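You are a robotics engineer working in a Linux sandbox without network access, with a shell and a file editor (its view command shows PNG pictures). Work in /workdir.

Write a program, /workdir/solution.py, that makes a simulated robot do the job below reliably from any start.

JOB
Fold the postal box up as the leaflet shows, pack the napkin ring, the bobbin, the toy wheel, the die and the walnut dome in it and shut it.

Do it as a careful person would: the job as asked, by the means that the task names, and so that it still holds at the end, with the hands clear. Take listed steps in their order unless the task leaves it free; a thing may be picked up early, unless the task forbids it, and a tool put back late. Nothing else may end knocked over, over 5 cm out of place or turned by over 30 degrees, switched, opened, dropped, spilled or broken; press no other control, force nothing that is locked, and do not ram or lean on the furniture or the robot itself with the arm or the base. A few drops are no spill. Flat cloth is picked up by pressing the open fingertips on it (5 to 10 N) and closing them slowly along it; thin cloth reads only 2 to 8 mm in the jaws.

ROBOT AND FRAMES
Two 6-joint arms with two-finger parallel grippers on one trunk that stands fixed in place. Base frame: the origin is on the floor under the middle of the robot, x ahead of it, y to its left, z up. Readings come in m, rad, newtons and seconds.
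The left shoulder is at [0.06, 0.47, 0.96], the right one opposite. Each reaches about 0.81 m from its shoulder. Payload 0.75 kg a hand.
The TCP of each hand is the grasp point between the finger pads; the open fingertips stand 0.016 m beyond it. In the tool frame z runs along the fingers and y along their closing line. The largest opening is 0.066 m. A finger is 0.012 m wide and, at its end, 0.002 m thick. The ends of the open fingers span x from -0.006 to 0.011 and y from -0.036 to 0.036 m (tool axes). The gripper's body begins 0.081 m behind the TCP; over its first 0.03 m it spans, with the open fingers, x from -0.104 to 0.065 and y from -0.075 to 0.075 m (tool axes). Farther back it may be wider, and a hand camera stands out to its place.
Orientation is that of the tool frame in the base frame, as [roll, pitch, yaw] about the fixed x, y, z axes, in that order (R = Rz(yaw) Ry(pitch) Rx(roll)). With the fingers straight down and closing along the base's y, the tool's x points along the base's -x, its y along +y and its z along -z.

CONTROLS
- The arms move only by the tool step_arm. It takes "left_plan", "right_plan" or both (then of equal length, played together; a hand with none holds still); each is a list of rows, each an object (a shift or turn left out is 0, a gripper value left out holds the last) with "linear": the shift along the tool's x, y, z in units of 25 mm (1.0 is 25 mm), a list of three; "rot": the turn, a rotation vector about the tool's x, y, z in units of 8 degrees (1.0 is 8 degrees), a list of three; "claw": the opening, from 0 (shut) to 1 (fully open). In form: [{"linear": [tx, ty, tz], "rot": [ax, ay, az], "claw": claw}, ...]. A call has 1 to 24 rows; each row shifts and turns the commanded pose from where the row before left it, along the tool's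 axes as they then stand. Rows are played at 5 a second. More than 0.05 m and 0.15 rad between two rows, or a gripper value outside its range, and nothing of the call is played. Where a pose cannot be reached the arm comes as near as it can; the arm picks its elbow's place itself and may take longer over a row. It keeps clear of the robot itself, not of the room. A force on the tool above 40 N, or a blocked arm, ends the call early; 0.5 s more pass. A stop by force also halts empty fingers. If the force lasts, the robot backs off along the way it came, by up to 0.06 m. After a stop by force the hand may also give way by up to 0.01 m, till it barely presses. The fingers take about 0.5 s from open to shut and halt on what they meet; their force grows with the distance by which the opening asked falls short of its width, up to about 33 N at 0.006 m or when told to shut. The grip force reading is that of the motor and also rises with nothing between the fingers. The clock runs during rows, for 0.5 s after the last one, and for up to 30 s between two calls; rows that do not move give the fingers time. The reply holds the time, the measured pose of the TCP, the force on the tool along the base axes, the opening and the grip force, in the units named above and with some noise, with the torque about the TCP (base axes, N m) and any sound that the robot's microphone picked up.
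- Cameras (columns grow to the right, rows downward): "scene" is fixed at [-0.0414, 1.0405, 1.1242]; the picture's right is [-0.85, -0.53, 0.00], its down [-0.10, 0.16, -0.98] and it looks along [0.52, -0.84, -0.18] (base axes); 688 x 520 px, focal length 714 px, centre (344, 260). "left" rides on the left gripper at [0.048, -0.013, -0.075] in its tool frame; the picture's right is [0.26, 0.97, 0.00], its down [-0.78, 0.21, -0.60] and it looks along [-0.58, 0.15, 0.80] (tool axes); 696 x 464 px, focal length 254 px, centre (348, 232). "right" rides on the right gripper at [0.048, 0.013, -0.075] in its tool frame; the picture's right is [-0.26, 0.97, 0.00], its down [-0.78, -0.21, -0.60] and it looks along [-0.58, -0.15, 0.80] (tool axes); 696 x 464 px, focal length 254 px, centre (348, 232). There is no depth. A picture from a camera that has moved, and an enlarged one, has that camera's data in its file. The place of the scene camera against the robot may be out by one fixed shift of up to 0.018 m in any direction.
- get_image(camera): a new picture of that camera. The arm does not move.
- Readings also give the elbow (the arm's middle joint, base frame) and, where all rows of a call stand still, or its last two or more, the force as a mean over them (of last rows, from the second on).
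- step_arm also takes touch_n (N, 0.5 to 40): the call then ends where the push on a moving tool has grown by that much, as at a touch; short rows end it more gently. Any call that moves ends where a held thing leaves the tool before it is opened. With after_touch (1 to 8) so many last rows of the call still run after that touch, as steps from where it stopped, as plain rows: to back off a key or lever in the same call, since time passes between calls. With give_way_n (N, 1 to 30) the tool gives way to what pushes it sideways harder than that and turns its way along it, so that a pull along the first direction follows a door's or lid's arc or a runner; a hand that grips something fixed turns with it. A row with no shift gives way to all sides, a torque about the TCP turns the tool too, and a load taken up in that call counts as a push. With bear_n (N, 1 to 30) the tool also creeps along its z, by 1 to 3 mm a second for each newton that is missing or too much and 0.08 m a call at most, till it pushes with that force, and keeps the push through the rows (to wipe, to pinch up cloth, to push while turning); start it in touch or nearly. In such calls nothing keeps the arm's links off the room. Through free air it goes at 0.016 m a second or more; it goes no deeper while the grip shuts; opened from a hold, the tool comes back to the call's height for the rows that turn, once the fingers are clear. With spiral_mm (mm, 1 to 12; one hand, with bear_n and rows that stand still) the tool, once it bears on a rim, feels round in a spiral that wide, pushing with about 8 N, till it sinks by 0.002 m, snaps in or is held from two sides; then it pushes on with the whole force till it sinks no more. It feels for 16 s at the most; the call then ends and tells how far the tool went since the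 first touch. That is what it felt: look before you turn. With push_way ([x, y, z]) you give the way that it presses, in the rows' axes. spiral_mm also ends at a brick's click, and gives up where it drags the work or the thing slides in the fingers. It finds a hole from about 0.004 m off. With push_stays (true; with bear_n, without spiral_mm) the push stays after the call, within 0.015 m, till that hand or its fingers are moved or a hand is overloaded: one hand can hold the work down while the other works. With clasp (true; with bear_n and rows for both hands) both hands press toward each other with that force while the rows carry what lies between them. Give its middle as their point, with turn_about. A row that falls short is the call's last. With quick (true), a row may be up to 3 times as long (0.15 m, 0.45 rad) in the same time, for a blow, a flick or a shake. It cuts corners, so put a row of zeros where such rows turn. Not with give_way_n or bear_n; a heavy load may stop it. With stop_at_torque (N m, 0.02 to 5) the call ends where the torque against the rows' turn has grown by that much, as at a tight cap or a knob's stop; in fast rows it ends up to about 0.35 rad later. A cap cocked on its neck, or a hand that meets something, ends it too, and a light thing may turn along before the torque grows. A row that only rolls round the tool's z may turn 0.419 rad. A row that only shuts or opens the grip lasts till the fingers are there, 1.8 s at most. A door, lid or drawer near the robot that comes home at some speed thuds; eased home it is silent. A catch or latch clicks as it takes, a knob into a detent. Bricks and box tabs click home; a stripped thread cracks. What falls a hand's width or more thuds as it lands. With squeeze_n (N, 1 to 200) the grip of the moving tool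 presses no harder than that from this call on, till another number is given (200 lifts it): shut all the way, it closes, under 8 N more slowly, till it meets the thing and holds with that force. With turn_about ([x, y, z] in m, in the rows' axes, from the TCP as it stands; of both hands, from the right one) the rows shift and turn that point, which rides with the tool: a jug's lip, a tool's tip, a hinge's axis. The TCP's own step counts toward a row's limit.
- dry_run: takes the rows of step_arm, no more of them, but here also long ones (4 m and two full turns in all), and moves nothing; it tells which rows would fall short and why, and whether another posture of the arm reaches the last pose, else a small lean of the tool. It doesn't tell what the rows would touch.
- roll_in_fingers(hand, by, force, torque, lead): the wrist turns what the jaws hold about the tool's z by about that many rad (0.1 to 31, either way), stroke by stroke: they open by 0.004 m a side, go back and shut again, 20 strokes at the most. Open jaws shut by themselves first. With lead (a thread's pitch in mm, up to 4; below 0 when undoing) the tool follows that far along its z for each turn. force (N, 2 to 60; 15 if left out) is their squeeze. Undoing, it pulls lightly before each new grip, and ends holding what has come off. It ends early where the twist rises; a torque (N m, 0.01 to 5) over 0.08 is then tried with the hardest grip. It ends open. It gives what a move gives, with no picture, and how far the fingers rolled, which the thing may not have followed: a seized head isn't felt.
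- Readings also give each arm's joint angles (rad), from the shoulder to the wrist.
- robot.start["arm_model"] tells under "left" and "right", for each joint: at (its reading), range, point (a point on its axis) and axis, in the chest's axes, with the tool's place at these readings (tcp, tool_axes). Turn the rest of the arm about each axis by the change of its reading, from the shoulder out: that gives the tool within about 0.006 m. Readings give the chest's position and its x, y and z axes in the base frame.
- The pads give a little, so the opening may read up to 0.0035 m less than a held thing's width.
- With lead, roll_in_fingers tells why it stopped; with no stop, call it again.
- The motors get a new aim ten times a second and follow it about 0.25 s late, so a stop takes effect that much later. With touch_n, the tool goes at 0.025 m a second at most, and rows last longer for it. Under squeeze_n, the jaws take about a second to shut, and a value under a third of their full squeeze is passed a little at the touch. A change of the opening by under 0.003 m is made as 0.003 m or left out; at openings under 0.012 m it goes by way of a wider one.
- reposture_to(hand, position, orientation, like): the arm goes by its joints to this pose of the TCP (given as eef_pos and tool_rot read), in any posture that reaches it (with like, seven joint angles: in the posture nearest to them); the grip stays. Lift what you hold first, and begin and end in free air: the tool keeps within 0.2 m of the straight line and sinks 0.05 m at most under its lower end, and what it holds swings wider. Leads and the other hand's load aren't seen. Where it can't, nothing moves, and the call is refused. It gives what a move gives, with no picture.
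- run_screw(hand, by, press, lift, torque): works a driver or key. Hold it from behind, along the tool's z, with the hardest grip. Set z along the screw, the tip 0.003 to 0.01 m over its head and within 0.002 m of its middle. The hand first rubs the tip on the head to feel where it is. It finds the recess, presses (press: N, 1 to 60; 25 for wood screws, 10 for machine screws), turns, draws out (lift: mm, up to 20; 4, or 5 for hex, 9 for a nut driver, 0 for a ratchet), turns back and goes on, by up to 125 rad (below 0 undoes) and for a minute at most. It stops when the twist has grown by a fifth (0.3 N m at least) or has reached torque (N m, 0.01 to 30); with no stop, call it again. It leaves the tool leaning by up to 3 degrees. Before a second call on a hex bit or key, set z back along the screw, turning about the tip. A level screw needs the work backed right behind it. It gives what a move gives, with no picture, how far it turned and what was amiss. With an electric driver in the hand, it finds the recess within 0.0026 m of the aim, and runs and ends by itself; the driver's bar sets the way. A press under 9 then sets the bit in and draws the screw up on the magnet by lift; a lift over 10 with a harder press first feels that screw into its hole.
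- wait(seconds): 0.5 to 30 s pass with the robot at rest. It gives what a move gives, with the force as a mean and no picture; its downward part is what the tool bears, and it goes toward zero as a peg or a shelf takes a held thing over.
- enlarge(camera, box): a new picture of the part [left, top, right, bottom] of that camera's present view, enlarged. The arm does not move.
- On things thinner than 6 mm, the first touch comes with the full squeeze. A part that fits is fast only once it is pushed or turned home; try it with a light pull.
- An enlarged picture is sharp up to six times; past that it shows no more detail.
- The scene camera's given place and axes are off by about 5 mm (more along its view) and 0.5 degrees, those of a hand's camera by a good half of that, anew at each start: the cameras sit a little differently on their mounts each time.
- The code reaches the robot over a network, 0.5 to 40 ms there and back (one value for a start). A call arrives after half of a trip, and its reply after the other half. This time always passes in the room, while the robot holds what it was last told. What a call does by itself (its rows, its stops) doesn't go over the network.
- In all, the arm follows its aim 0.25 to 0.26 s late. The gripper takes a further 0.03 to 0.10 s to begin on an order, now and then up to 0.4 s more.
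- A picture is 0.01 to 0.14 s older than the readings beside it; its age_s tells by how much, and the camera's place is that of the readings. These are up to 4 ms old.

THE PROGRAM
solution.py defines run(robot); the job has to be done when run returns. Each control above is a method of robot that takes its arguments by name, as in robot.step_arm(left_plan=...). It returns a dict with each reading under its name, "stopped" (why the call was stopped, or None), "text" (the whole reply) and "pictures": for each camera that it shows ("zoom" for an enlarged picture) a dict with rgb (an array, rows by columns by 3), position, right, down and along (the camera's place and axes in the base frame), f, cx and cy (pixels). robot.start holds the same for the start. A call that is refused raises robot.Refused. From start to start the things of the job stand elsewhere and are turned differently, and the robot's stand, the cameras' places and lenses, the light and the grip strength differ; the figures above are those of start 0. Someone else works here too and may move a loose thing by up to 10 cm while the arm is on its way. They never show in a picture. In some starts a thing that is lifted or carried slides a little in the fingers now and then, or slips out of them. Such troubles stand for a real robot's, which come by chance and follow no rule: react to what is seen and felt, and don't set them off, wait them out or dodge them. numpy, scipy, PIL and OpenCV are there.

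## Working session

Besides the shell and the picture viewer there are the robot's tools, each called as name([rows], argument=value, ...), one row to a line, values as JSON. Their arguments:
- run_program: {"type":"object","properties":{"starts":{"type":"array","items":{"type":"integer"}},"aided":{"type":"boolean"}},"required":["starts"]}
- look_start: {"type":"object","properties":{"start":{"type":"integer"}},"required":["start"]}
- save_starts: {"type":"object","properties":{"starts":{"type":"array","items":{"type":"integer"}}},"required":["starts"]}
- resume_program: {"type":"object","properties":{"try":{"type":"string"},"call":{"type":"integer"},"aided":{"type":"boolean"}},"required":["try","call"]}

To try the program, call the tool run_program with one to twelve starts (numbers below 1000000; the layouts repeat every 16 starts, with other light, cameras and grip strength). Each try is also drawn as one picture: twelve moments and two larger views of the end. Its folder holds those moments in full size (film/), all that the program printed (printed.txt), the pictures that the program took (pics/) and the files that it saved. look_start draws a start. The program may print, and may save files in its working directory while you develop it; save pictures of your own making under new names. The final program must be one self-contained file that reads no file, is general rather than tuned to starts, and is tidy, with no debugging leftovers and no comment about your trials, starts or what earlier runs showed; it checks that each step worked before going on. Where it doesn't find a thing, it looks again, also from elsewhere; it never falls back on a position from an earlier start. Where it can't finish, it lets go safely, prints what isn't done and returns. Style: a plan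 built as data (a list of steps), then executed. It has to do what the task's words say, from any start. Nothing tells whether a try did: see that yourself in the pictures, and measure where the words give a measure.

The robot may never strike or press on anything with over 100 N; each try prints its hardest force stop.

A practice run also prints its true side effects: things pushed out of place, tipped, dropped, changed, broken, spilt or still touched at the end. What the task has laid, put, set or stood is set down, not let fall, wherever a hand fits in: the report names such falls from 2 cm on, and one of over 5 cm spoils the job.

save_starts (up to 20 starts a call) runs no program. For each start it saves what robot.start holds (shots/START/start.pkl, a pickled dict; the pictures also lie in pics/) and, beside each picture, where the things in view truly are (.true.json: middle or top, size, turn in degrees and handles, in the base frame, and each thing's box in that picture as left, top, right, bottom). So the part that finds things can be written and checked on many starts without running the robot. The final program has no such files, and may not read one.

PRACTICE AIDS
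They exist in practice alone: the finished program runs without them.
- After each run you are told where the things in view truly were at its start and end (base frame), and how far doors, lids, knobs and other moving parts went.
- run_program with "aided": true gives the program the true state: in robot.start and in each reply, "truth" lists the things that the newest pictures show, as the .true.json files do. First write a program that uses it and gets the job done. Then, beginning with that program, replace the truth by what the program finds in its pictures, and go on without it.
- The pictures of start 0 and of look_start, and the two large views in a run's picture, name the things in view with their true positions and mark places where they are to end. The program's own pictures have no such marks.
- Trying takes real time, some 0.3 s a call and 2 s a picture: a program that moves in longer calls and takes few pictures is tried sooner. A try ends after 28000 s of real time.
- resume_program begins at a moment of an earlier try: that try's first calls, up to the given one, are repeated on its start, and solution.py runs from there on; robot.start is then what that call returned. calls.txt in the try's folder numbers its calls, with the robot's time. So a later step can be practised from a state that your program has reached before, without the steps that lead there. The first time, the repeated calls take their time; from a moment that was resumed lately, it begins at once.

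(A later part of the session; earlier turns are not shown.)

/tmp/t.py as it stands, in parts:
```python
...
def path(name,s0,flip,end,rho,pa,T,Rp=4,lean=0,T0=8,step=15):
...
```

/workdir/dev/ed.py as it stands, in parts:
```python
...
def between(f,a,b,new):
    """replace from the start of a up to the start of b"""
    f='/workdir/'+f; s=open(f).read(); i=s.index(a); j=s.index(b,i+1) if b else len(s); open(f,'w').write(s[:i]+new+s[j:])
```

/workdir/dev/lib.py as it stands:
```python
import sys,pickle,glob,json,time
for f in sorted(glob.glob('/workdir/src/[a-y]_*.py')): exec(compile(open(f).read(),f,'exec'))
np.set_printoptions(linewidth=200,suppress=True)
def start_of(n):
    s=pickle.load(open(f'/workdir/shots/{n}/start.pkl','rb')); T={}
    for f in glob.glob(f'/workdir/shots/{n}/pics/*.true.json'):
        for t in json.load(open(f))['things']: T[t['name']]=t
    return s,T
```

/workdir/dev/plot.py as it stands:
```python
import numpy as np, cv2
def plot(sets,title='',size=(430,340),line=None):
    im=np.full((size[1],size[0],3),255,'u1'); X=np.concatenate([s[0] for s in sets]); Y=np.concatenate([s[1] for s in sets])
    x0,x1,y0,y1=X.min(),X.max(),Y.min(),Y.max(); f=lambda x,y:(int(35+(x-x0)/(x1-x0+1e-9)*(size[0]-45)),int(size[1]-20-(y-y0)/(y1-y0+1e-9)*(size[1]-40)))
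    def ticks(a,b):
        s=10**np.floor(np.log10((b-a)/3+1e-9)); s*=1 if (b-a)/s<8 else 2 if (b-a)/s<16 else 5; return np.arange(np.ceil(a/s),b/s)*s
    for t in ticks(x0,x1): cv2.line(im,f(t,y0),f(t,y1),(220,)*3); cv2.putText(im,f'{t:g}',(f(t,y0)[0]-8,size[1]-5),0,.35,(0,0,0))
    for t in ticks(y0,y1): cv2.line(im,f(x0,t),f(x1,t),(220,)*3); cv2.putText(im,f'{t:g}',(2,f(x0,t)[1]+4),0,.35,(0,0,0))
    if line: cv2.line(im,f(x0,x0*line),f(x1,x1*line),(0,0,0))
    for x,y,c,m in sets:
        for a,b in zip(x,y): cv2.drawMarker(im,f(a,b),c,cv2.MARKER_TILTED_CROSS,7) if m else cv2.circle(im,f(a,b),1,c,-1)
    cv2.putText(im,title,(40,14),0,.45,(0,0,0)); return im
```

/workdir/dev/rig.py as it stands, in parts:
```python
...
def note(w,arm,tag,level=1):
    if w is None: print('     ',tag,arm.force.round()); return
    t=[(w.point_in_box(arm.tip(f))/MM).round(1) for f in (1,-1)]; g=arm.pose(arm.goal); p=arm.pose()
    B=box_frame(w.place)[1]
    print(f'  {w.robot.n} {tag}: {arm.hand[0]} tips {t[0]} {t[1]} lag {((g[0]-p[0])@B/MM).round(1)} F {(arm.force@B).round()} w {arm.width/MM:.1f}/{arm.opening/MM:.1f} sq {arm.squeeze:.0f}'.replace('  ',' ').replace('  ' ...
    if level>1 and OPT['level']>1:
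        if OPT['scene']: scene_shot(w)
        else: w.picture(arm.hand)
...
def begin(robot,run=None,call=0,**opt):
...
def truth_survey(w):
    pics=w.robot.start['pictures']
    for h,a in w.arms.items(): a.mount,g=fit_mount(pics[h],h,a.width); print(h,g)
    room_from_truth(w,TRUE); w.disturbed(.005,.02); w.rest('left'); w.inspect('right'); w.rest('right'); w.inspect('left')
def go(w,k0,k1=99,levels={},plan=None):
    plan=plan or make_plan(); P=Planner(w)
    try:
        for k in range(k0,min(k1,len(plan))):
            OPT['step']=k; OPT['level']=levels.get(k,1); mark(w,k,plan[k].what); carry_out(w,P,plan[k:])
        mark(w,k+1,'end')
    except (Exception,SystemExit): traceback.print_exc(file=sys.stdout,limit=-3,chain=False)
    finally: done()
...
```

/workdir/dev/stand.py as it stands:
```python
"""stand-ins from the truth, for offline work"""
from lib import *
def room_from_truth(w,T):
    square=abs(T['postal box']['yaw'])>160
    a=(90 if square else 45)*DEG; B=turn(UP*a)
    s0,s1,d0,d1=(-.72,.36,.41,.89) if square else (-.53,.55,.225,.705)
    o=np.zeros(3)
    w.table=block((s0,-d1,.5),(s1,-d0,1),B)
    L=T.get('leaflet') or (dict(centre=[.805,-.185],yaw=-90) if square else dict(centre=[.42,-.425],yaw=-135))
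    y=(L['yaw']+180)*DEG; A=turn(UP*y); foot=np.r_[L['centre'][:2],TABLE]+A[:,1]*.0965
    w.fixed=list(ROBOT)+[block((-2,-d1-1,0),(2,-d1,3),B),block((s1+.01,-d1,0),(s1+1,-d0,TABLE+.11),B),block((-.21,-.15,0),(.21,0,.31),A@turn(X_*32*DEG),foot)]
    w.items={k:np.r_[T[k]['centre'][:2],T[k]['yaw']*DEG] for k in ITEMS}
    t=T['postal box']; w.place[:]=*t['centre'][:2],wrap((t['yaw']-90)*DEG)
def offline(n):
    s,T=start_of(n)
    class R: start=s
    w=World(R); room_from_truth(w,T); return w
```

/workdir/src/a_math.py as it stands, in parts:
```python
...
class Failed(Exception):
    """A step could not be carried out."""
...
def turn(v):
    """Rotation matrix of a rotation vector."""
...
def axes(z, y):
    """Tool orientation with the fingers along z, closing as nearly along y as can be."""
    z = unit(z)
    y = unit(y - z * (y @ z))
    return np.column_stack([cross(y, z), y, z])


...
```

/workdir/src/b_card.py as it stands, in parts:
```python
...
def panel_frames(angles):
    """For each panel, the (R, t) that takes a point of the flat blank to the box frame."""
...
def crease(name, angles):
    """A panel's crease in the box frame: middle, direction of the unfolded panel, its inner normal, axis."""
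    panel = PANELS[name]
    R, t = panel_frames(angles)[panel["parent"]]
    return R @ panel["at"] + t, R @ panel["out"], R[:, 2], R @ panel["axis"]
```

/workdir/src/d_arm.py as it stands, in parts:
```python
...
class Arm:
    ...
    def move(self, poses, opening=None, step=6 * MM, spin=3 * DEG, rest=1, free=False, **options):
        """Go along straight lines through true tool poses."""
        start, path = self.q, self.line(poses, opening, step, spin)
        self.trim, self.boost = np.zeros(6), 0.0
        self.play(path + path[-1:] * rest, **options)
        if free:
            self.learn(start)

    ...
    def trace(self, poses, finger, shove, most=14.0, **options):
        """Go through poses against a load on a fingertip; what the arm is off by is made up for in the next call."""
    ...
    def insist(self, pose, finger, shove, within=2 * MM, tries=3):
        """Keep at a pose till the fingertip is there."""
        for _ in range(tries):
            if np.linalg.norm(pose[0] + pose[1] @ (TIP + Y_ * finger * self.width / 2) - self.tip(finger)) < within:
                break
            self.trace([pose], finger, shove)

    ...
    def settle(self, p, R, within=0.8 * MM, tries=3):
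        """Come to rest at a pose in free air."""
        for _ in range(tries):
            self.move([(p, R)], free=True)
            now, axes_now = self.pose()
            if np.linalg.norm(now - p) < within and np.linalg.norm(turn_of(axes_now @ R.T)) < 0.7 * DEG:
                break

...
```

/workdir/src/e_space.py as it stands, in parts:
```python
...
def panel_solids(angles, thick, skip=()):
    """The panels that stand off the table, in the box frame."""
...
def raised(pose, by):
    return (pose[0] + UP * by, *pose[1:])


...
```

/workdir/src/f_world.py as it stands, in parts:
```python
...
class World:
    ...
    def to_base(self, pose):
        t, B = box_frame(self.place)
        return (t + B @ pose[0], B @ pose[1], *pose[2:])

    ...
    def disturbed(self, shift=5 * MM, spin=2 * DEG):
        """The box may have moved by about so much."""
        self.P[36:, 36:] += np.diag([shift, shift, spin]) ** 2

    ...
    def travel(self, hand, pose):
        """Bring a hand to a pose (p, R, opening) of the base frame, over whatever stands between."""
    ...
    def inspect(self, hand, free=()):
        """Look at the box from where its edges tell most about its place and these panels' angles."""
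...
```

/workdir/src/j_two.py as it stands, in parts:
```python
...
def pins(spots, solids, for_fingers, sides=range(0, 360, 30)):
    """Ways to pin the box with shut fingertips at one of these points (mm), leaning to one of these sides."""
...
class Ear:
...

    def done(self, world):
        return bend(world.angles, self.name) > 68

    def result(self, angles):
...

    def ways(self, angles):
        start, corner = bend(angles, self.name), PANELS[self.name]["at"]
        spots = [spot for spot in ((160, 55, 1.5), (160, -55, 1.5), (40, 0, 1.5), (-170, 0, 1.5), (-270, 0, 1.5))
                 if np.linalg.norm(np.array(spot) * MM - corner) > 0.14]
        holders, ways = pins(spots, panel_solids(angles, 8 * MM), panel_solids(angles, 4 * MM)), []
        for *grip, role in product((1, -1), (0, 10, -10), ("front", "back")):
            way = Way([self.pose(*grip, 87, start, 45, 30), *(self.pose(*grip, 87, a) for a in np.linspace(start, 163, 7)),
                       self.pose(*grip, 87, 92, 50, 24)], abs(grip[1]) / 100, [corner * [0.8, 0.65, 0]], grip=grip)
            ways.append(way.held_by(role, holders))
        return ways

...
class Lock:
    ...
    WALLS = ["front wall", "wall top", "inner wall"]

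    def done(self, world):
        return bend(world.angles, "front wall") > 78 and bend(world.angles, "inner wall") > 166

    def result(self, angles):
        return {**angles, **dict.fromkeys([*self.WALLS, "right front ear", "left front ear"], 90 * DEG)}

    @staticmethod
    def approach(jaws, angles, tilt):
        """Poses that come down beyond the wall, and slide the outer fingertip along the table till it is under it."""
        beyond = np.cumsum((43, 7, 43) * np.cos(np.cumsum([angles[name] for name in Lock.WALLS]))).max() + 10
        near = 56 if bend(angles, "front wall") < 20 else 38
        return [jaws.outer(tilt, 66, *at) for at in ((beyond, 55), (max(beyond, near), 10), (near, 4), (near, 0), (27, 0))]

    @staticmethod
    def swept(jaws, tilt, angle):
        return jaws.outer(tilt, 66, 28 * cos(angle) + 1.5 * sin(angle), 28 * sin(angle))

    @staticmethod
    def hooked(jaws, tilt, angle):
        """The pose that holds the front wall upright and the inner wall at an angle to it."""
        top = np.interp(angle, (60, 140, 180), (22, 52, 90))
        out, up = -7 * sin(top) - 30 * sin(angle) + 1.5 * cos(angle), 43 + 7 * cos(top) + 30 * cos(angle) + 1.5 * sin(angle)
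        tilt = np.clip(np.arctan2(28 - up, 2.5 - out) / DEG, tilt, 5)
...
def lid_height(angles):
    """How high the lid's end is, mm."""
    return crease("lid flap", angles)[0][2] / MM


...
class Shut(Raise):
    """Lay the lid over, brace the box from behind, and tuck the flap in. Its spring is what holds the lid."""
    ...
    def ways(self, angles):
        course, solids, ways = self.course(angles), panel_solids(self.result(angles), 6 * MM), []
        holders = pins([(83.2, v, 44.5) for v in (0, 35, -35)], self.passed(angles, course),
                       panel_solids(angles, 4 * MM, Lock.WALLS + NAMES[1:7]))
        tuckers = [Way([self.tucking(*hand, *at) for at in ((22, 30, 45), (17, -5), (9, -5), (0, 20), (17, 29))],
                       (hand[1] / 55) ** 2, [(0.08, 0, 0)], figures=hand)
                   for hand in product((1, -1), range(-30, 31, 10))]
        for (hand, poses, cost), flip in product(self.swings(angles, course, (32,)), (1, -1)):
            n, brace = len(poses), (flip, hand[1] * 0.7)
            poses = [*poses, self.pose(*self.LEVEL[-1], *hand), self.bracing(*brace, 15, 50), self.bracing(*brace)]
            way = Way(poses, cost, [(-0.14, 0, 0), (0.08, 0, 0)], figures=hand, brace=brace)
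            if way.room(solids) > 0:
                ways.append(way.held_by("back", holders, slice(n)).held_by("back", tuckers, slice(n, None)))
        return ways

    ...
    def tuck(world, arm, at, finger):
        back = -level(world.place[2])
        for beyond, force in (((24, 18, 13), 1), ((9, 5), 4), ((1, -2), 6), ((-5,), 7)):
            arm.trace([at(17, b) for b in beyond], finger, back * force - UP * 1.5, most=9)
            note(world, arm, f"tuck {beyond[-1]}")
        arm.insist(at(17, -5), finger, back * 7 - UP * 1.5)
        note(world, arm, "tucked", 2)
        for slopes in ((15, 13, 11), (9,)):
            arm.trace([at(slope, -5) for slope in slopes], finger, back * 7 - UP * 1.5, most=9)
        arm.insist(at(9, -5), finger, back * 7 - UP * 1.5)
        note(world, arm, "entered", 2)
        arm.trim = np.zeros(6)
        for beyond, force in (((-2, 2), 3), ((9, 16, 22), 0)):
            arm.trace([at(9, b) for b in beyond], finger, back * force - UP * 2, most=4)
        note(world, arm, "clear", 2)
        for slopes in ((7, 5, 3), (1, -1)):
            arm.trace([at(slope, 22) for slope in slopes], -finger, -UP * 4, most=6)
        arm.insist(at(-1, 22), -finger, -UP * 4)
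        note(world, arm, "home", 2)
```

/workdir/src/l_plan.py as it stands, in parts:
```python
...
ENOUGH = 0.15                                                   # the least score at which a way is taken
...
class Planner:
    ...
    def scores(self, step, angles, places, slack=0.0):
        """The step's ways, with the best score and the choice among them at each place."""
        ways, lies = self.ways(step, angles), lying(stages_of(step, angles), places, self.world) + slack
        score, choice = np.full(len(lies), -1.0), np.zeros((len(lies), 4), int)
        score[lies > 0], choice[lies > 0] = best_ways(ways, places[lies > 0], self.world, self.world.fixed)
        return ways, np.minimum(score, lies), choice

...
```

```bash
cd /workdir; cat src/l_plan.py; cat dev/dry.py
```

```text
# ---------------------------------------------------------------- where the box has to lie for each step

ENOUGH = 0.15                                                   # the least score at which a way is taken


def fitness(way, hand, places, world, solids):
    """How well a hand can go a way with the box at each place; 1 is ample room in the joints and all round."""
    t, B = box_frame(places)
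    fit = np.full(len(places), -1.0)
    wrists = placed(way.p - 0.2 * way.R[..., 2], t, B) - shoulder(hand)
    i = np.flatnonzero((wrists ** 2).sum(2).max(1) < 0.602 ** 2)
    if len(i):
        p, R = placed(way.p, t[i], B[i]), B[i, None] @ way.R
        q = inverse(hand, p, R)
        fit[i] = np.minimum(joint_margin(q) / 0.12, -distance(placed(way.support, t[i], B[i]), [world.table]).max(1) / 0.012)
        p, R, q, i = (part[fit[i] > 0] for part in (p, R, q, i))
    if len(i):
        gaps = np.minimum(distance(placed(way.outline, t[i], B[i]), solids).min(1),
                          distance(link_points(hand, q, p, R), solids).min((1, 2)) - 0.035)
        fit[i] = np.minimum(fit[i], gaps / 0.015)
    return np.minimum(fit, 1.3) - way.cost


def best_ways(ways, places, world, solids):
    """For each place the best score, and the numbers of that way, of its hand and of the other hand's ways."""
    front = int(level(world.place[2]) @ (shoulder("right") - shoulder("left")) > 0)
    best, choice, known = np.full(len(places), -1.0), np.zeros((len(places), 4), int), {}
    for k in np.argsort([way.cost for way in ways]):
        way = ways[k]
        if not all(len(suit) for _, suit in way.helpers):
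            continue
        for h in {None: (0, 1), "left": (0,), "right": (1,), "front": (front,), "back": (1 - front,)}[way.role]:
            i = np.flatnonzero(best < 1.3 - way.cost)
            score, picked = fitness(way, HANDS[h], places[i], world, solids), np.tile([k, h, 0, 0], (len(i), 1))
            for n, (holders, suit) in enumerate(way.helpers):
                if (h, n) not in known:
                    known[h, n] = np.array([fitness(other, HANDS[1 - h], places, world, solids) for other in holders])
                scores = known[h, n][suit][:, i]
                score, picked[:, 2 + n] = np.minimum(score, scores.max(0)) + 0.01 * score, suit[scores.argmax(0)]
            better = score > best[i]
            best[i[better]], choice[i[better]] = score[better], picked[better]
    return best, choice


def chosen(ways, choice):
    way = ways[choice[0]]
    way.hand, way.holders = HANDS[choice[1]], [holders[k] for (holders, _), k in zip(way.helpers, choice[2:])]
    for holder in way.holders:
        holder.hand = HANDS[1 - choice[1]]
    return way


def card_points(angles):
    """Points along the card's cut edges and over its panels, box frame."""
    frames = panel_frames(angles)
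    grid = np.array(list(product(np.arange(-320, 180, 30), np.arange(-120, 121, 30)))) * MM
    return np.vstack([place_edges(frames, UP, slice(None, None, 5))[0]] + [
        grid[inside(PANELS[name]["poly"], grid)] @ R[:, :2].T + t for name, (R, t) in frames.items()])


def lying(stages, places, world):
    """How well the card lies at each place, at all these angles: clear of what stands round it, its base on the table."""
    t, B = box_frame(places)
    base = np.c_[PANELS["base"]["poly"], np.zeros(4)]
    pts = np.unique(np.vstack([card_points(angles) for angles in stages]).round(4), axis=0)
    return np.minimum(distance(placed(pts, t, B), world.fixed).min(1) / 0.012,
                      -distance(placed(base, t, B), [world.table]).max(1) / 0.01)


def stages_of(step, angles):
    """The card's angles before a step, half way and after it."""
    after = step.result(angles)
    return [angles, {name: (angles[name] + after[name]) / 2 for name in angles}, after]


def low_points(angles, ways=()):
    """Where the card and the hands come as low as the things stand, box frame."""
    pts = np.vstack([card_points(angles), *(way.outline for way in ways)])
    return pts[pts[:, 2] < 0.042]


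class Planner:
    """Chooses a place of the box for each step, gets it there, and clears the things out of its way."""

    def __init__(self, world):
        self.world, self.known, self.tables, self.reaches = world, {}, {}, {}
        self.passed_on = set()
        centre, axes_of, half, _ = world.table

        def grid(margin, *steps):
            spans = (np.arange(margin - size, size - margin, step) for size, step in zip(half, steps))
            return centre[:2] + np.array(list(product(*spans))) @ axes_of[:2, :2].T

        square = np.arctan2(*axes_of[1::-1, 0])
        square += np.pi * (abs(wrap(square - world.place[2])) > np.pi / 2)
        headings = {round(wrap(square + a * DEG - world.place[2]) / (4 * DEG)) for a in (-10, 0, 10)} | {0}
        places = np.array([(*spot, world.place[2] + k * 4 * DEG) for spot in grid(0.08, 0.02, 0.012) for k in headings])
        near = np.min([np.linalg.norm(places[:, :2] - shoulder(hand)[:2], axis=1) for hand in HANDS], 0) < 0.7
        self.places = places[near & (lying([dict.fromkeys(NAMES[1:], 90 * DEG)], places, world) > 0.5)]
        spots = grid(0.04, 0.02, 0.02)
        free = distance(np.c_[spots, np.full(len(spots), TABLE + 0.045)], world.fixed) > 0.045
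        self.spots = spots[free & (np.linalg.norm(spots - world.place[:2] - 0.25 * level(square)[:2], axis=1) < 0.45)]

    def ways(self, step, angles):
        key = step, getattr(step, "direct", None), *(round(a / (6 * DEG)) for a in angles.values())
            self.known[key] = step.ways(angles)

    def scores(self, step, angles, places, slack=0.0):
        """The step's ways, with the best score and the choice among them at each place."""
        ways, lies = self.ways(step, angles), lying(stages_of(step, angles), places, self.world) + slack
        score, choice = np.full(len(lies), -1.0), np.zeros((len(lies), 4), int)
        score[lies > 0], choice[lies > 0] = best_ways(ways, places[lies > 0], self.world, self.world.fixed)
        return ways, np.minimum(score, lies), choice

    def room_left(self, ways, choice, angles, places, names):
        """How far the card and the hand stay from each of these things, at each place."""
        t, B = box_frame(places)
        at = np.einsum("kni,nij->nkj", np.array([self.world.items[name] for name in names]).reshape(-1, 1, 3) - t, B)
        gaps = cKDTree(low_points(angles)[:, :2]).query(at[..., :2])[0]
        for k in np.unique(choice[:, 0]):
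            pts, i = ways[k].outline[ways[k].outline[:, 2] < 0.042, :2], choice[:, 0] == k
            gaps[i] = np.minimum(gaps[i], cKDTree(pts).query(at[i, :, :2])[0])
        return gaps

    def route(self, steps, stuck=()):
        """For each step a place of the box, the way that suits there, the card's angles and the cost."""
        world, places, names = self.world, np.vstack([self.world.place, self.places]), list(self.world.items)
        moved = np.array(list(product((0, 1), repeat=len(names))), bool).reshape(2 ** len(names), -1)
        value = (0.4 * moved.sum(1) ** 2 + moved @ [50 * (name in stuck) for name in names])[:, None]
        last = np.zeros(1, int)
        angles, stages, stay, loaded = world.angles, [], True, bool(world.packed)
        for step in steps:
            if isinstance(step, Pack) and step.name in names:
                step.direct = frozenset(key for key, (score, _) in picks(world, step.name).items() if score.max() > ENOUGH)
            key = step, getattr(step, "direct", None)
            if key not in self.tables:
                self.tables[key] = angles, *self.scores(step, angles, self.places)
            planned, ways, score, choice = self.tables[key]
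            here = self.scores(step, planned if stages else angles, places[:1], 0.5) if stay else (ways, [-1], choice[:1])
            score, choice, stay = np.r_[here[1], score], np.vstack([here[2], choice]), here[1][0] > ENOUGH
            i = np.flatnonzero(score >= min(ENOUGH, score.max()))
            cost = np.where(score[i] > ENOUGH, (1.3 - np.minimum(score[i], 1.3)) ** 3, 20)
            gaps = np.vstack([self.room_left(w, choice[k], angles, places[k], names) + slack
                              for w, k, slack in ((here[0], i[i == 0], 0.008), (ways, i[i > 0], 0))])
            apart = np.linalg.norm(places[last, None, :2] - places[i, :2], axis=2)
            spin = np.abs(wrap(places[last, None, 2] - places[i, 2]))
            moving = np.where(spin <= 1.8 * apart, 0.8 + 2 * apart + spin, 30) * (last[:, None] != i) * (1 + loaded)
            total = value[:, :, None].astype("f4") + moving.astype("f4")
            value = total.min(1) + cost + 40 * (~moved @ (gaps < 0.04).T)
            stages.append((i, total.argmin(1), cost, (here[0], ways), choice, angles))
            angles, last = step.result(angles), i
            if isinstance(step, Pack):
                moved, loaded = moved | (np.array(names) == step.name), True
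        (subset, k), route = np.unravel_index(value.argmin(), value.shape), []
        for i, before, cost, ways, choice, angles in stages[::-1]:
            route.insert(0, (places[i[k]], ways[int(i[k] > 0)], choice[i[k]], angles, cost[k]))
            k = before[subset, k]
        return route

    def taken(self, route):
        """The table's ground that the card and the low parts of the hands need along a route."""
        last = self.world.place
        pts = [placed(low_points(self.world.angles), *box_frame(last))]
        for place, ways, choice, angles, _ in route:
            pts.append(placed(low_points(angles, [ways[choice[0]]]), *box_frame(place)))
            between = np.linspace(last, place, int(np.linalg.norm((place - last)[:2]) / 0.03) + 2)[1:-1]
            pts += list(placed(low_points(angles), *box_frame(between)))
            last = place
        return cKDTree(np.vstack(pts)[:, :2])

    def reach(self, hand, lean):
        """How well a hand, at a lean, can hold a thing on each spot of the bare table."""
        if (hand, lean) not in self.reaches:
            p, R = holding("walnut dome", self.spots, lean, YAWS)
            score = np.minimum(joint_margin(inverse(hand, p, R)[..., None, :]) / 0.12, 1.3)
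            i, j = np.nonzero(score > 0)
            score[i, j] = np.minimum(score[i, j], distance(placed(CORNERS, p[i, j], R[j]), self.world.fixed).min(1) / 0.02)
            self.reaches[hand, lean] = score.max(1) - (lean / 75) ** 2
        return self.reaches[hand, lean]

    def free_spots(self, name, ground):
        others = np.array([at[:2] for other, at in self.world.items.items() if other != name] + [(9, 9)])
        return (np.linalg.norm(self.spots[:, None] - others, axis=2).min(1) > 0.068) & (ground.query(self.spots)[0] > 0.048)

    def stand(self, name, merit, onward):
        """Stand a thing on the spot of the highest merit that it can be brought to and taken on from."""
        world, best = self.world, (0, None)
        options, was = picks(world, name), world.items[name]
        can = np.max([np.minimum(score.max(), self.reach(*key)) for key, (score, _) in options.items()] + [0 * merit], 0)
        merit = np.where((can > 0) & (merit > 0), merit + np.minimum(can, 0.6), 0) - np.linalg.norm(self.spots - was[:2], axis=1)
        for k in np.argsort(-merit)[:40]:
            choice = merit[k] > 0 and best[0] < 0.5 and transport(world, name, options, self.spots[k])
            if choice:
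                world.items[name] = np.r_[self.spots[k], choice[4]]
                best = max(best, (min(choice[0], onward()), k), key=lambda option: option[0])
                world.items[name] = was
        return best[1] is not None and carry(world, name, self.spots[best[1]])

    def park(self, name, ground):
        """Stand a thing off this ground, or else where the other hand can take it there."""
        def easily():
            return max((score.max() - abs(lean) / 150 for (_, lean), (score, _) in picks(self.world, name).items()), default=0)

        keys, free = list(product(HANDS, LEANS)), self.free_spots(name, ground)
        handy = np.max([self.reach(*key) - abs(key[1]) / 100 for key in keys], 0) * free
        if self.stand(name, handy, easily):
            return True
        if name in self.passed_on:
            return False
        self.passed_on.add(name)
        tried = picks(self.world, name)
        onward = np.max([np.minimum(self.reach(*key), np.minimum(self.reach(*key), handy).max())
                         for key in keys if key not in tried] + [0 * handy], 0)
        return self.stand(name, onward * self.free_spots(name, self.taken([])), easily)

    def bring_nearer(self, name, to):
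        """Stand a thing where a hand can take it on to a place in the box."""
        def onward():
            return (transport(world, name, picks(world, name), to, floor) or [0])[0]

        world, floor = self.world, TABLE + 2 * HALF
        merit = np.max([np.minimum(self.reach(hand, lean), hold_scores(
            world, hand, name, to, lean, YAWS, ITEMS[name][0] * MM + 0.008, floor).max()) for hand, lean in product(HANDS, LEANS)], 0)
        self.stand(name, merit * self.free_spots(name, self.taken([])), onward)

    def drag(self, to):
        """Press both fingertips on the card and slide it to a place, or as far that way as one hand can."""
        world, ways = self.world, []
        start, walls = world.place.copy(), panel_solids(world.angles, 5 * MM)
        held = [item_solid(name, np.r_[world.point_in_box(np.r_[at[:2], 0])[:2]], HALF) for name, at in world.packed.items()]
        spots = [(u, v) for u in (0, 35, -35) for v in (0, 35, -35)]
        spots += [(-180, 0), (-240, 0)] * (bend(world.angles, "back wall") < 3)
        for (u, v), yaw, lean, opening in product(spots, range(0, 360, 45), (0, 15, -15, 30, -30, 42, -42), (56, 8)):
            if opening > 8 or held:
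                R = axes(-UP, level(yaw * DEG)) @ turn(Y_ * lean * DEG)
                at = np.array([u, v, 1.5 + 4.8 * abs(sin(lean))]) * MM
                pose = at - R @ TIP, R, opening * MM
                tips = [at * [1, 1, 0] + s * R[:, 1] * opening * MM / 2 for s in (1, -1)]
                way = Way([raised(pose, 0.06), pose], (lean / 60) ** 2 + np.hypot(u + 40, v) / 900 + (opening < 56) / 4, tips)
                if way.room(walls, walls + held) > 0:
                    ways.append(way)
        across = world.table[1][:2, 1]
        sideways = np.r_[across * ((to - start)[:2] @ across), 0]
        for corner in (to, start + sideways, to - sideways):
            path = np.linspace(start, corner, 7)
            lies = lying([world.angles], path, world)
            if lies.min() > min(lies[0], lies[-1], 0.6) - 0.2 and np.linalg.norm((corner - start)[:2]) > 0.01:
                break
        else:
            path = np.linspace(start, to, 7)
        solids = world.fixed + [item_solid(*item) for item in world.items.items()]
        scores = np.array([[np.minimum.accumulate(fitness(way, hand, path, world, solids)) for hand in HANDS] for way in ways])
        merit = np.where(scores > ENOUGH, scores + np.arange(7), -1)[..., 1:]
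        k, h, far = np.unravel_index(merit.argmax(), merit.shape)
        if merit.max() < 0:
            raise Failed("no hand can slide the box")
        self.slide(ways[k], world.arms[HANDS[h]], path[far + 1])

    def slide(self, way, arm, end):
        world, start = self.world, self.world.place.copy()
        world.rest(HANDS[arm.hand == "left"])
        world.travel(arm.hand, world.to_base(way.pose(0)))
        world.look(arm.hand)
        if np.linalg.norm((world.place - start)[:2]) > 0.025:
            return
        start = world.place.copy()
        pose = world.to_base(way.pose(1))
        arm.move([raised(pose, 10 * MM)], step=12 * MM, free=True)
        arm.move([pose], step=4 * MM, rest=0)
        arm.bear(pose, 14)
        first, length = arm.tip(), np.linalg.norm((end - start)[:2])
        pull = np.r_[unit((end - start)[:2]), 0] * 5
        for part in np.array_split(np.linspace(start, end, int(length / 0.012) + 5)[1:], int(length / 0.06) + 1):
            arm.press([(t + B @ way.p[1], B @ way.R[1]) for t, B in zip(*box_frame(part))], 14, step=14 * MM, shove=pull)
            note(world, arm, "drag")
        share = (arm.tip() - first)[:2] @ (end - start)[:2] / length ** 2
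        p, R = arm.pose()
        arm.move([(p + UP * 0.015, R), (p + UP * 0.08, R, OPEN)], step=15 * MM)
        world.shift(start + (end - start) * np.clip(share, 0, 1.1))
        world.disturbed(4 * MM + 0.05 * length, 3 * DEG)
        world.inspect(arm.hand)

    def prepare(self, steps):
        """Make the first of these steps possible, and give the way to do it."""
        world, stuck = self.world, set()
        for _ in range(16):
            route = self.route(steps, stuck)
            place, ways, choice, _, cost = route[0]
            report(world, route)
            if cost > 10:
                raise Failed("there is no place for the box where the hands can do this")
            now, moving = self.taken(route[:1]), (place != world.place).any()
            in_way = [name for name, at in world.items.items() if now.query(at[:2])[0] < 0.03 + 0.008 * moving
                      and name not in stuck and (moving or not isinstance(steps[0], Pack))]
            if in_way:
                in_way.sort(key=lambda name: -max((score.max() for score, _ in picks(world, name).values()), default=0))
                ground = self.taken(route)
                stuck = set() if any(self.park(name, ground) for name in in_way) else stuck | set(in_way)
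            elif moving:
                self.drag(place)
            else:
                return chosen(ways, choice)
        raise Failed("the box could not be brought into place")
"""the planner on a layout without the robot: python dev/dry.py start..."""
import sys; sys.path.insert(0,'/workdir/dev')
from stand import *
import lib, traceback
from plot import *
V=int(os.environ.get('V',0)) if (os:=__import__('os')) else 0
EV=[]; SNAP=[]
def sd(w,p): return (np.array(p[:2])@w.table[1][:2,:2]*[1,-1]).round(2)
def snap(w,tag): SNAP.append((tag,w.place.copy(),dict(w.angles),{k:v.copy() for k,v in {**w.items,**w.packed}.items()}))
def carry(w,name,to,slot=None):
    floor=TABLE+2*HALF*(slot is not None); c=transport(w,name,picks(w,name),to,floor)
    if c is None: raise Failed('no hand can bring '+name)
    at=w.items[name]; w.items[name]=np.r_[to[:2],c[4]]
    if slot is not None: w.packed[name]=w.items.pop(name)
    EV.append(('P' if slot is not None else 'p')+name[0]+f'{c[1][0].upper()}{abs(c[2])}:{c[0]:.1f}'); V and print('   carry',name,sd(w,at),'->',sd(w,to),c[1],c[2],round(c[0],2)); snap(w,'carry '+name); return c[1]
def slide(self,way,arm,end):
    w=self.world; EV.append(f'D{np.linalg.norm((end-w.place)[:2])*100:.0f}'); V and print('   drag',sd(w,w.place),'->',sd(w,end),round(end[2]/DEG),arm.hand)
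    w.shift(end+RNG.normal(size=3)*[.005,.005,.025]); snap(w,'drag')
lib.carry=carry; Planner.slide=slide; lib.report=lambda w,r:None
def run(n):
    global RNG; RNG=np.random.default_rng(n); EV.clear(); SNAP.clear(); t0=time.time()
    w=offline(n); P=Planner(w); plan=make_plan(); snap(w,'start'); low=[]
    try:
        for k,s in enumerate(plan):
            way=P.prepare(plan[k:]); sc=best_ways(P.ways(s,w.angles),w.place[None],w,w.fixed)[0][0]; low.append((round(sc,2),k))
            V and print(k,s.what,way.hand,sd(w,w.place),round(w.place[2]/DEG),round(sc,2))
            EV.append(str(k)) if EV[-1:] and not EV[-1].isdigit() else 0
            if isinstance(s,Pack): s.do(w,way,P)
            w.angles=s.result(w.angles); w.shift(w.place+RNG.normal(size=3)*[.002,.002,.01])
    except Failed as e: EV.append('FAILED '+s.what+': '+str(e)); snap(w,'failed')
    print(n,f'{time.time()-t0:.0f}s',' '.join(EV),'low',[(float(a),b) for a,b in sorted(low)[:3]],flush=True)
    return w
def draw(w,name):
    tiles=[]; B=w.table[1][:2,:2]
    def px(p): s,d=(np.atleast_2d(p)[:,:2]@B*[1,-1]).T; c=w.table[0][:2]@B*[1,-1]; return np.c_[190-(s-c[0])*300,100-(d-c[1])*300].round().astype('i4')
    for tag,pl,ang,items in SNAP[:20]:
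        im=np.full((230,380,3),255,'u1')
        for c,R,h,_ in [w.table]+w.fixed:
            cv2.polylines(im,[cv2.convexHull(px(c+np.array(list(product((1,-1),repeat=3)))*h@R.T))],True,(150,150,150))
        t,Bb=box_frame(pl)
        for k,(R,at) in panel_frames(ang).items(): cv2.polylines(im,[px((PANELS[k]['poly']@R[:,:2].T+at)@Bb.T+t)],True,(40,100,160))
        for k,at in items.items(): cv2.circle(im,tuple(map(int,px(at)[0])),6,(0,0,200)); cv2.putText(im,k[0],tuple(map(int,px(at)[0]+(-4,4))),0,.35,(0,0,0))
        cv2.putText(im,tag,(3,12),0,.4,(0,0,0)); tiles.append(im)
    tiles+=[tiles[0]*0]*(-len(tiles)%4); cv2.imwrite(name,np.vstack([np.hstack(tiles[i:i+4]) for i in range(0,len(tiles),4)]))
if __name__=='__main__':
    for n in map(int,sys.argv[1:]): draw(run(n),f'/tmp/dry{n}.png')
```

```bash
cd /workdir; cat > /tmp/e.py <<'E'
import sys; sys.path.insert(0,'/workdir/dev'); from ed import *
f='src/j_two.py'
between(f,"    @staticmethod\n    def tucking(","    def ways(self, angles):\n        course, solids, ways = self.course",'''    @staticmethod
    def tucking(flip, lean, slope, beyond, off=0.0, dip=22.6, opening=52):
        """One fingertip on the lid, which has this slope, and the other before the flap, so far beyond its crease."""
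        E, t = panel_frames({"back wall": 88 * DEG, "lid": (92 - slope) * DEG})["lid"]
        R = axes(E @ (sin(dip), 0, cos(dip)), flip * E @ (-cos(dip), 0, sin(dip))) @ turn(Y_ * lean * DEG)
        at = E @ (-244.4 - beyond, 0, -1.5 - off - 4.8 * abs(sin(lean))) * MM + t
        return at - R @ (TIP - Y_ * flip * opening * MM / 2), R, opening * MM

''')
sub(f,"((22, 30, 45), (17, -5), (9, -5), (0, 20), (17, 29))","((22, 30, 45), (17, -5), (9, -5), (0, -5, 0, -6, 66),\n                                                              (17, 29))")
between(f,"        for beyond, force in (((-2, 2), 3), ((9, 16, 22), 0)):",None,'''        arm.trace([at(9, -5, 0, dip, opening) for dip, opening in ((21, 56), (18, 61), (14, 66), (9, 66), (4, 66))],
                  -finger, -UP * 2, most=4)
        note(world, arm, "clear", 2)
        for slopes in ((7, 5, 3), (1, -1)):
            arm.trace([at(slope, -5, 0, slope - 6, 66) for slope in slopes], -finger, -UP * 5, most=6)
        arm.insist(at(-1, -5, 0, -7, 66), -finger, -UP * 5)
        note(world, arm, "home", 2)


class Home:
    """Press the lid down till it is flush with the walls."""

    tries = 3
    what = "press the lid home"

    def done(self, world):
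        return lid_height(world.angles) < 49

    def result(self, angles):
        return {**angles, "back wall": 90 * DEG, "lid": 90 * DEG}

    def ways(self, angles):
        return pins([(40, v, 42.5) for v in (0, 25, -25)], panel_solids(angles, 8 * MM), ())

    def do(self, world, way):
        arm = world.arms[way.hand]
        world.travel(arm.hand, world.to_base(way.pose(0)))
        pose = world.to_base(way.pose(1))
        arm.settle(*raised(pose, 38 * MM)[:2], tries=1)
        for heights in (range(32, 7, -4), (6, 3, 0)):
            arm.trace([raised(pose, up * MM) for up in heights], 0, -UP * 4, most=6)
        arm.insist(pose, 0, -UP * 4)
        note(world, arm, "home", 2)
        arm.move([raised(pose, 0.02), raised(pose, 0.06)])
        world.angles = self.result(world.angles)
        world.disturbed(2 * MM, DEG)
        world.inspect(arm.hand, ["back wall", "lid"])
''')
sub(f,'''    def done(self, world):
        return lid_height(world.angles) < 52
''','''    def done(self, world):
        return lid_height(world.angles) < 76
''')
sub('src/m_run.py',"Shut()]","Shut(), Home()]")
sub('src/l_plan.py','''        merit = np.where(scores > ENOUGH, scores + np.arange(7), -1)[..., 1:]
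        k, h, far = np.unravel_index(merit.argmax(), merit.shape)
        if merit.max() < 0:
            raise Failed("no hand can slide the box")
''','''        if not ways or scores[..., 1].max() <= ENOUGH:
            raise Failed("no hand can slide the box")
        merit = np.where(scores > ENOUGH, scores + np.arange(7), -1)[..., 1:]
        k, h, far = np.unravel_index(merit.argmax(), merit.shape)
''')
E
python /tmp/e.py; cat dev/dryall.sh; (python dev/dry.py 1 4 > /tmp/d1.txt 2>&1 &  python dev/dry.py 2 5 > /tmp/d2.txt 2>&1; wait); cat /tmp/d1.txt /tmp/d2.txt
```

```text
#!/bin/bash
cd /workdir; A=${1:-"1 2 3 4 5 6 7 0"}; B=${2:-"8 9 10 11 12 13 15 14"}
OMP_NUM_THREADS=1 python dev/dry.py $A > /tmp/dA.txt 2>&1 &
OMP_NUM_THREADS=1 python dev/dry.py $B > /tmp/dB.txt 2>&1; wait; cat /tmp/dA.txt /tmp/dB.txt | cut -c1-300
1 90s pnR34:1.0 ptR24:1.0 D10 0 pbR34:0.8 pwR24:0.8 pdR42:0.6 pbR24:0.3 pwR34:0.0 pwL12:1.3 D3 8 D4 9 D14 13 D8 pwL12:1.1 D2 19 D10 20 D8 21 PnR34:0.6 22 PbR24:0.3 23 PtR12:0.4 24 PdR34:0.4 25 PwL12:0.7 26 low [(0.24, 15), (0.41, 20), (0.51, 8)]
4 66s pnR24:1.1 ptR24:1.2 D11 0 pbR42:0.4 D5 7 pwR34:0.5 9 D10 10 D28 13 pdR24:0.3 D1 14 D19 21 PnR12:0.9 22 PbR42:0.2 23 PtR24:1.0 24 FAILED pack the die: no hand can bring die low [(0.47, 7), (0.69, 8), (0.69, 19)]
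2 78s pnR24:1.1 ptL24:1.2 pdR24:1.2 D13 0 D7 10 pbL42:0.6 D22 13 D10 21 PnR12:1.2 22 PbL42:0.3 23 PtL24:0.5 24 PdR24:1.2 25 PwR24:1.1 26 low [(0.63, 8), (0.71, 26), (0.81, 7)]
5 86s pnL12:1.3 ptR12:1.2 pwR12:1.2 pbR42:0.7 D16 0 D7 10 pbR42:0.8 D21 13 PnL34:0.8 22 PbR0:1.3 23 PtR0:1.0 24 PdR34:0.9 25 PwR24:1.2 26 low [(0.63, 8), (0.84, 20), (0.95, 10)]
```

```bash
cd /workdir; cat > solution.py <<'F'
import sys; sys.path.insert(0,'/workdir/dev')
from rig import *
def run(robot):
    w,k=begin(robot,maxfails=4); truth_survey(w); go(w,k,28,levels={})
F
```

```text
(no output)
```

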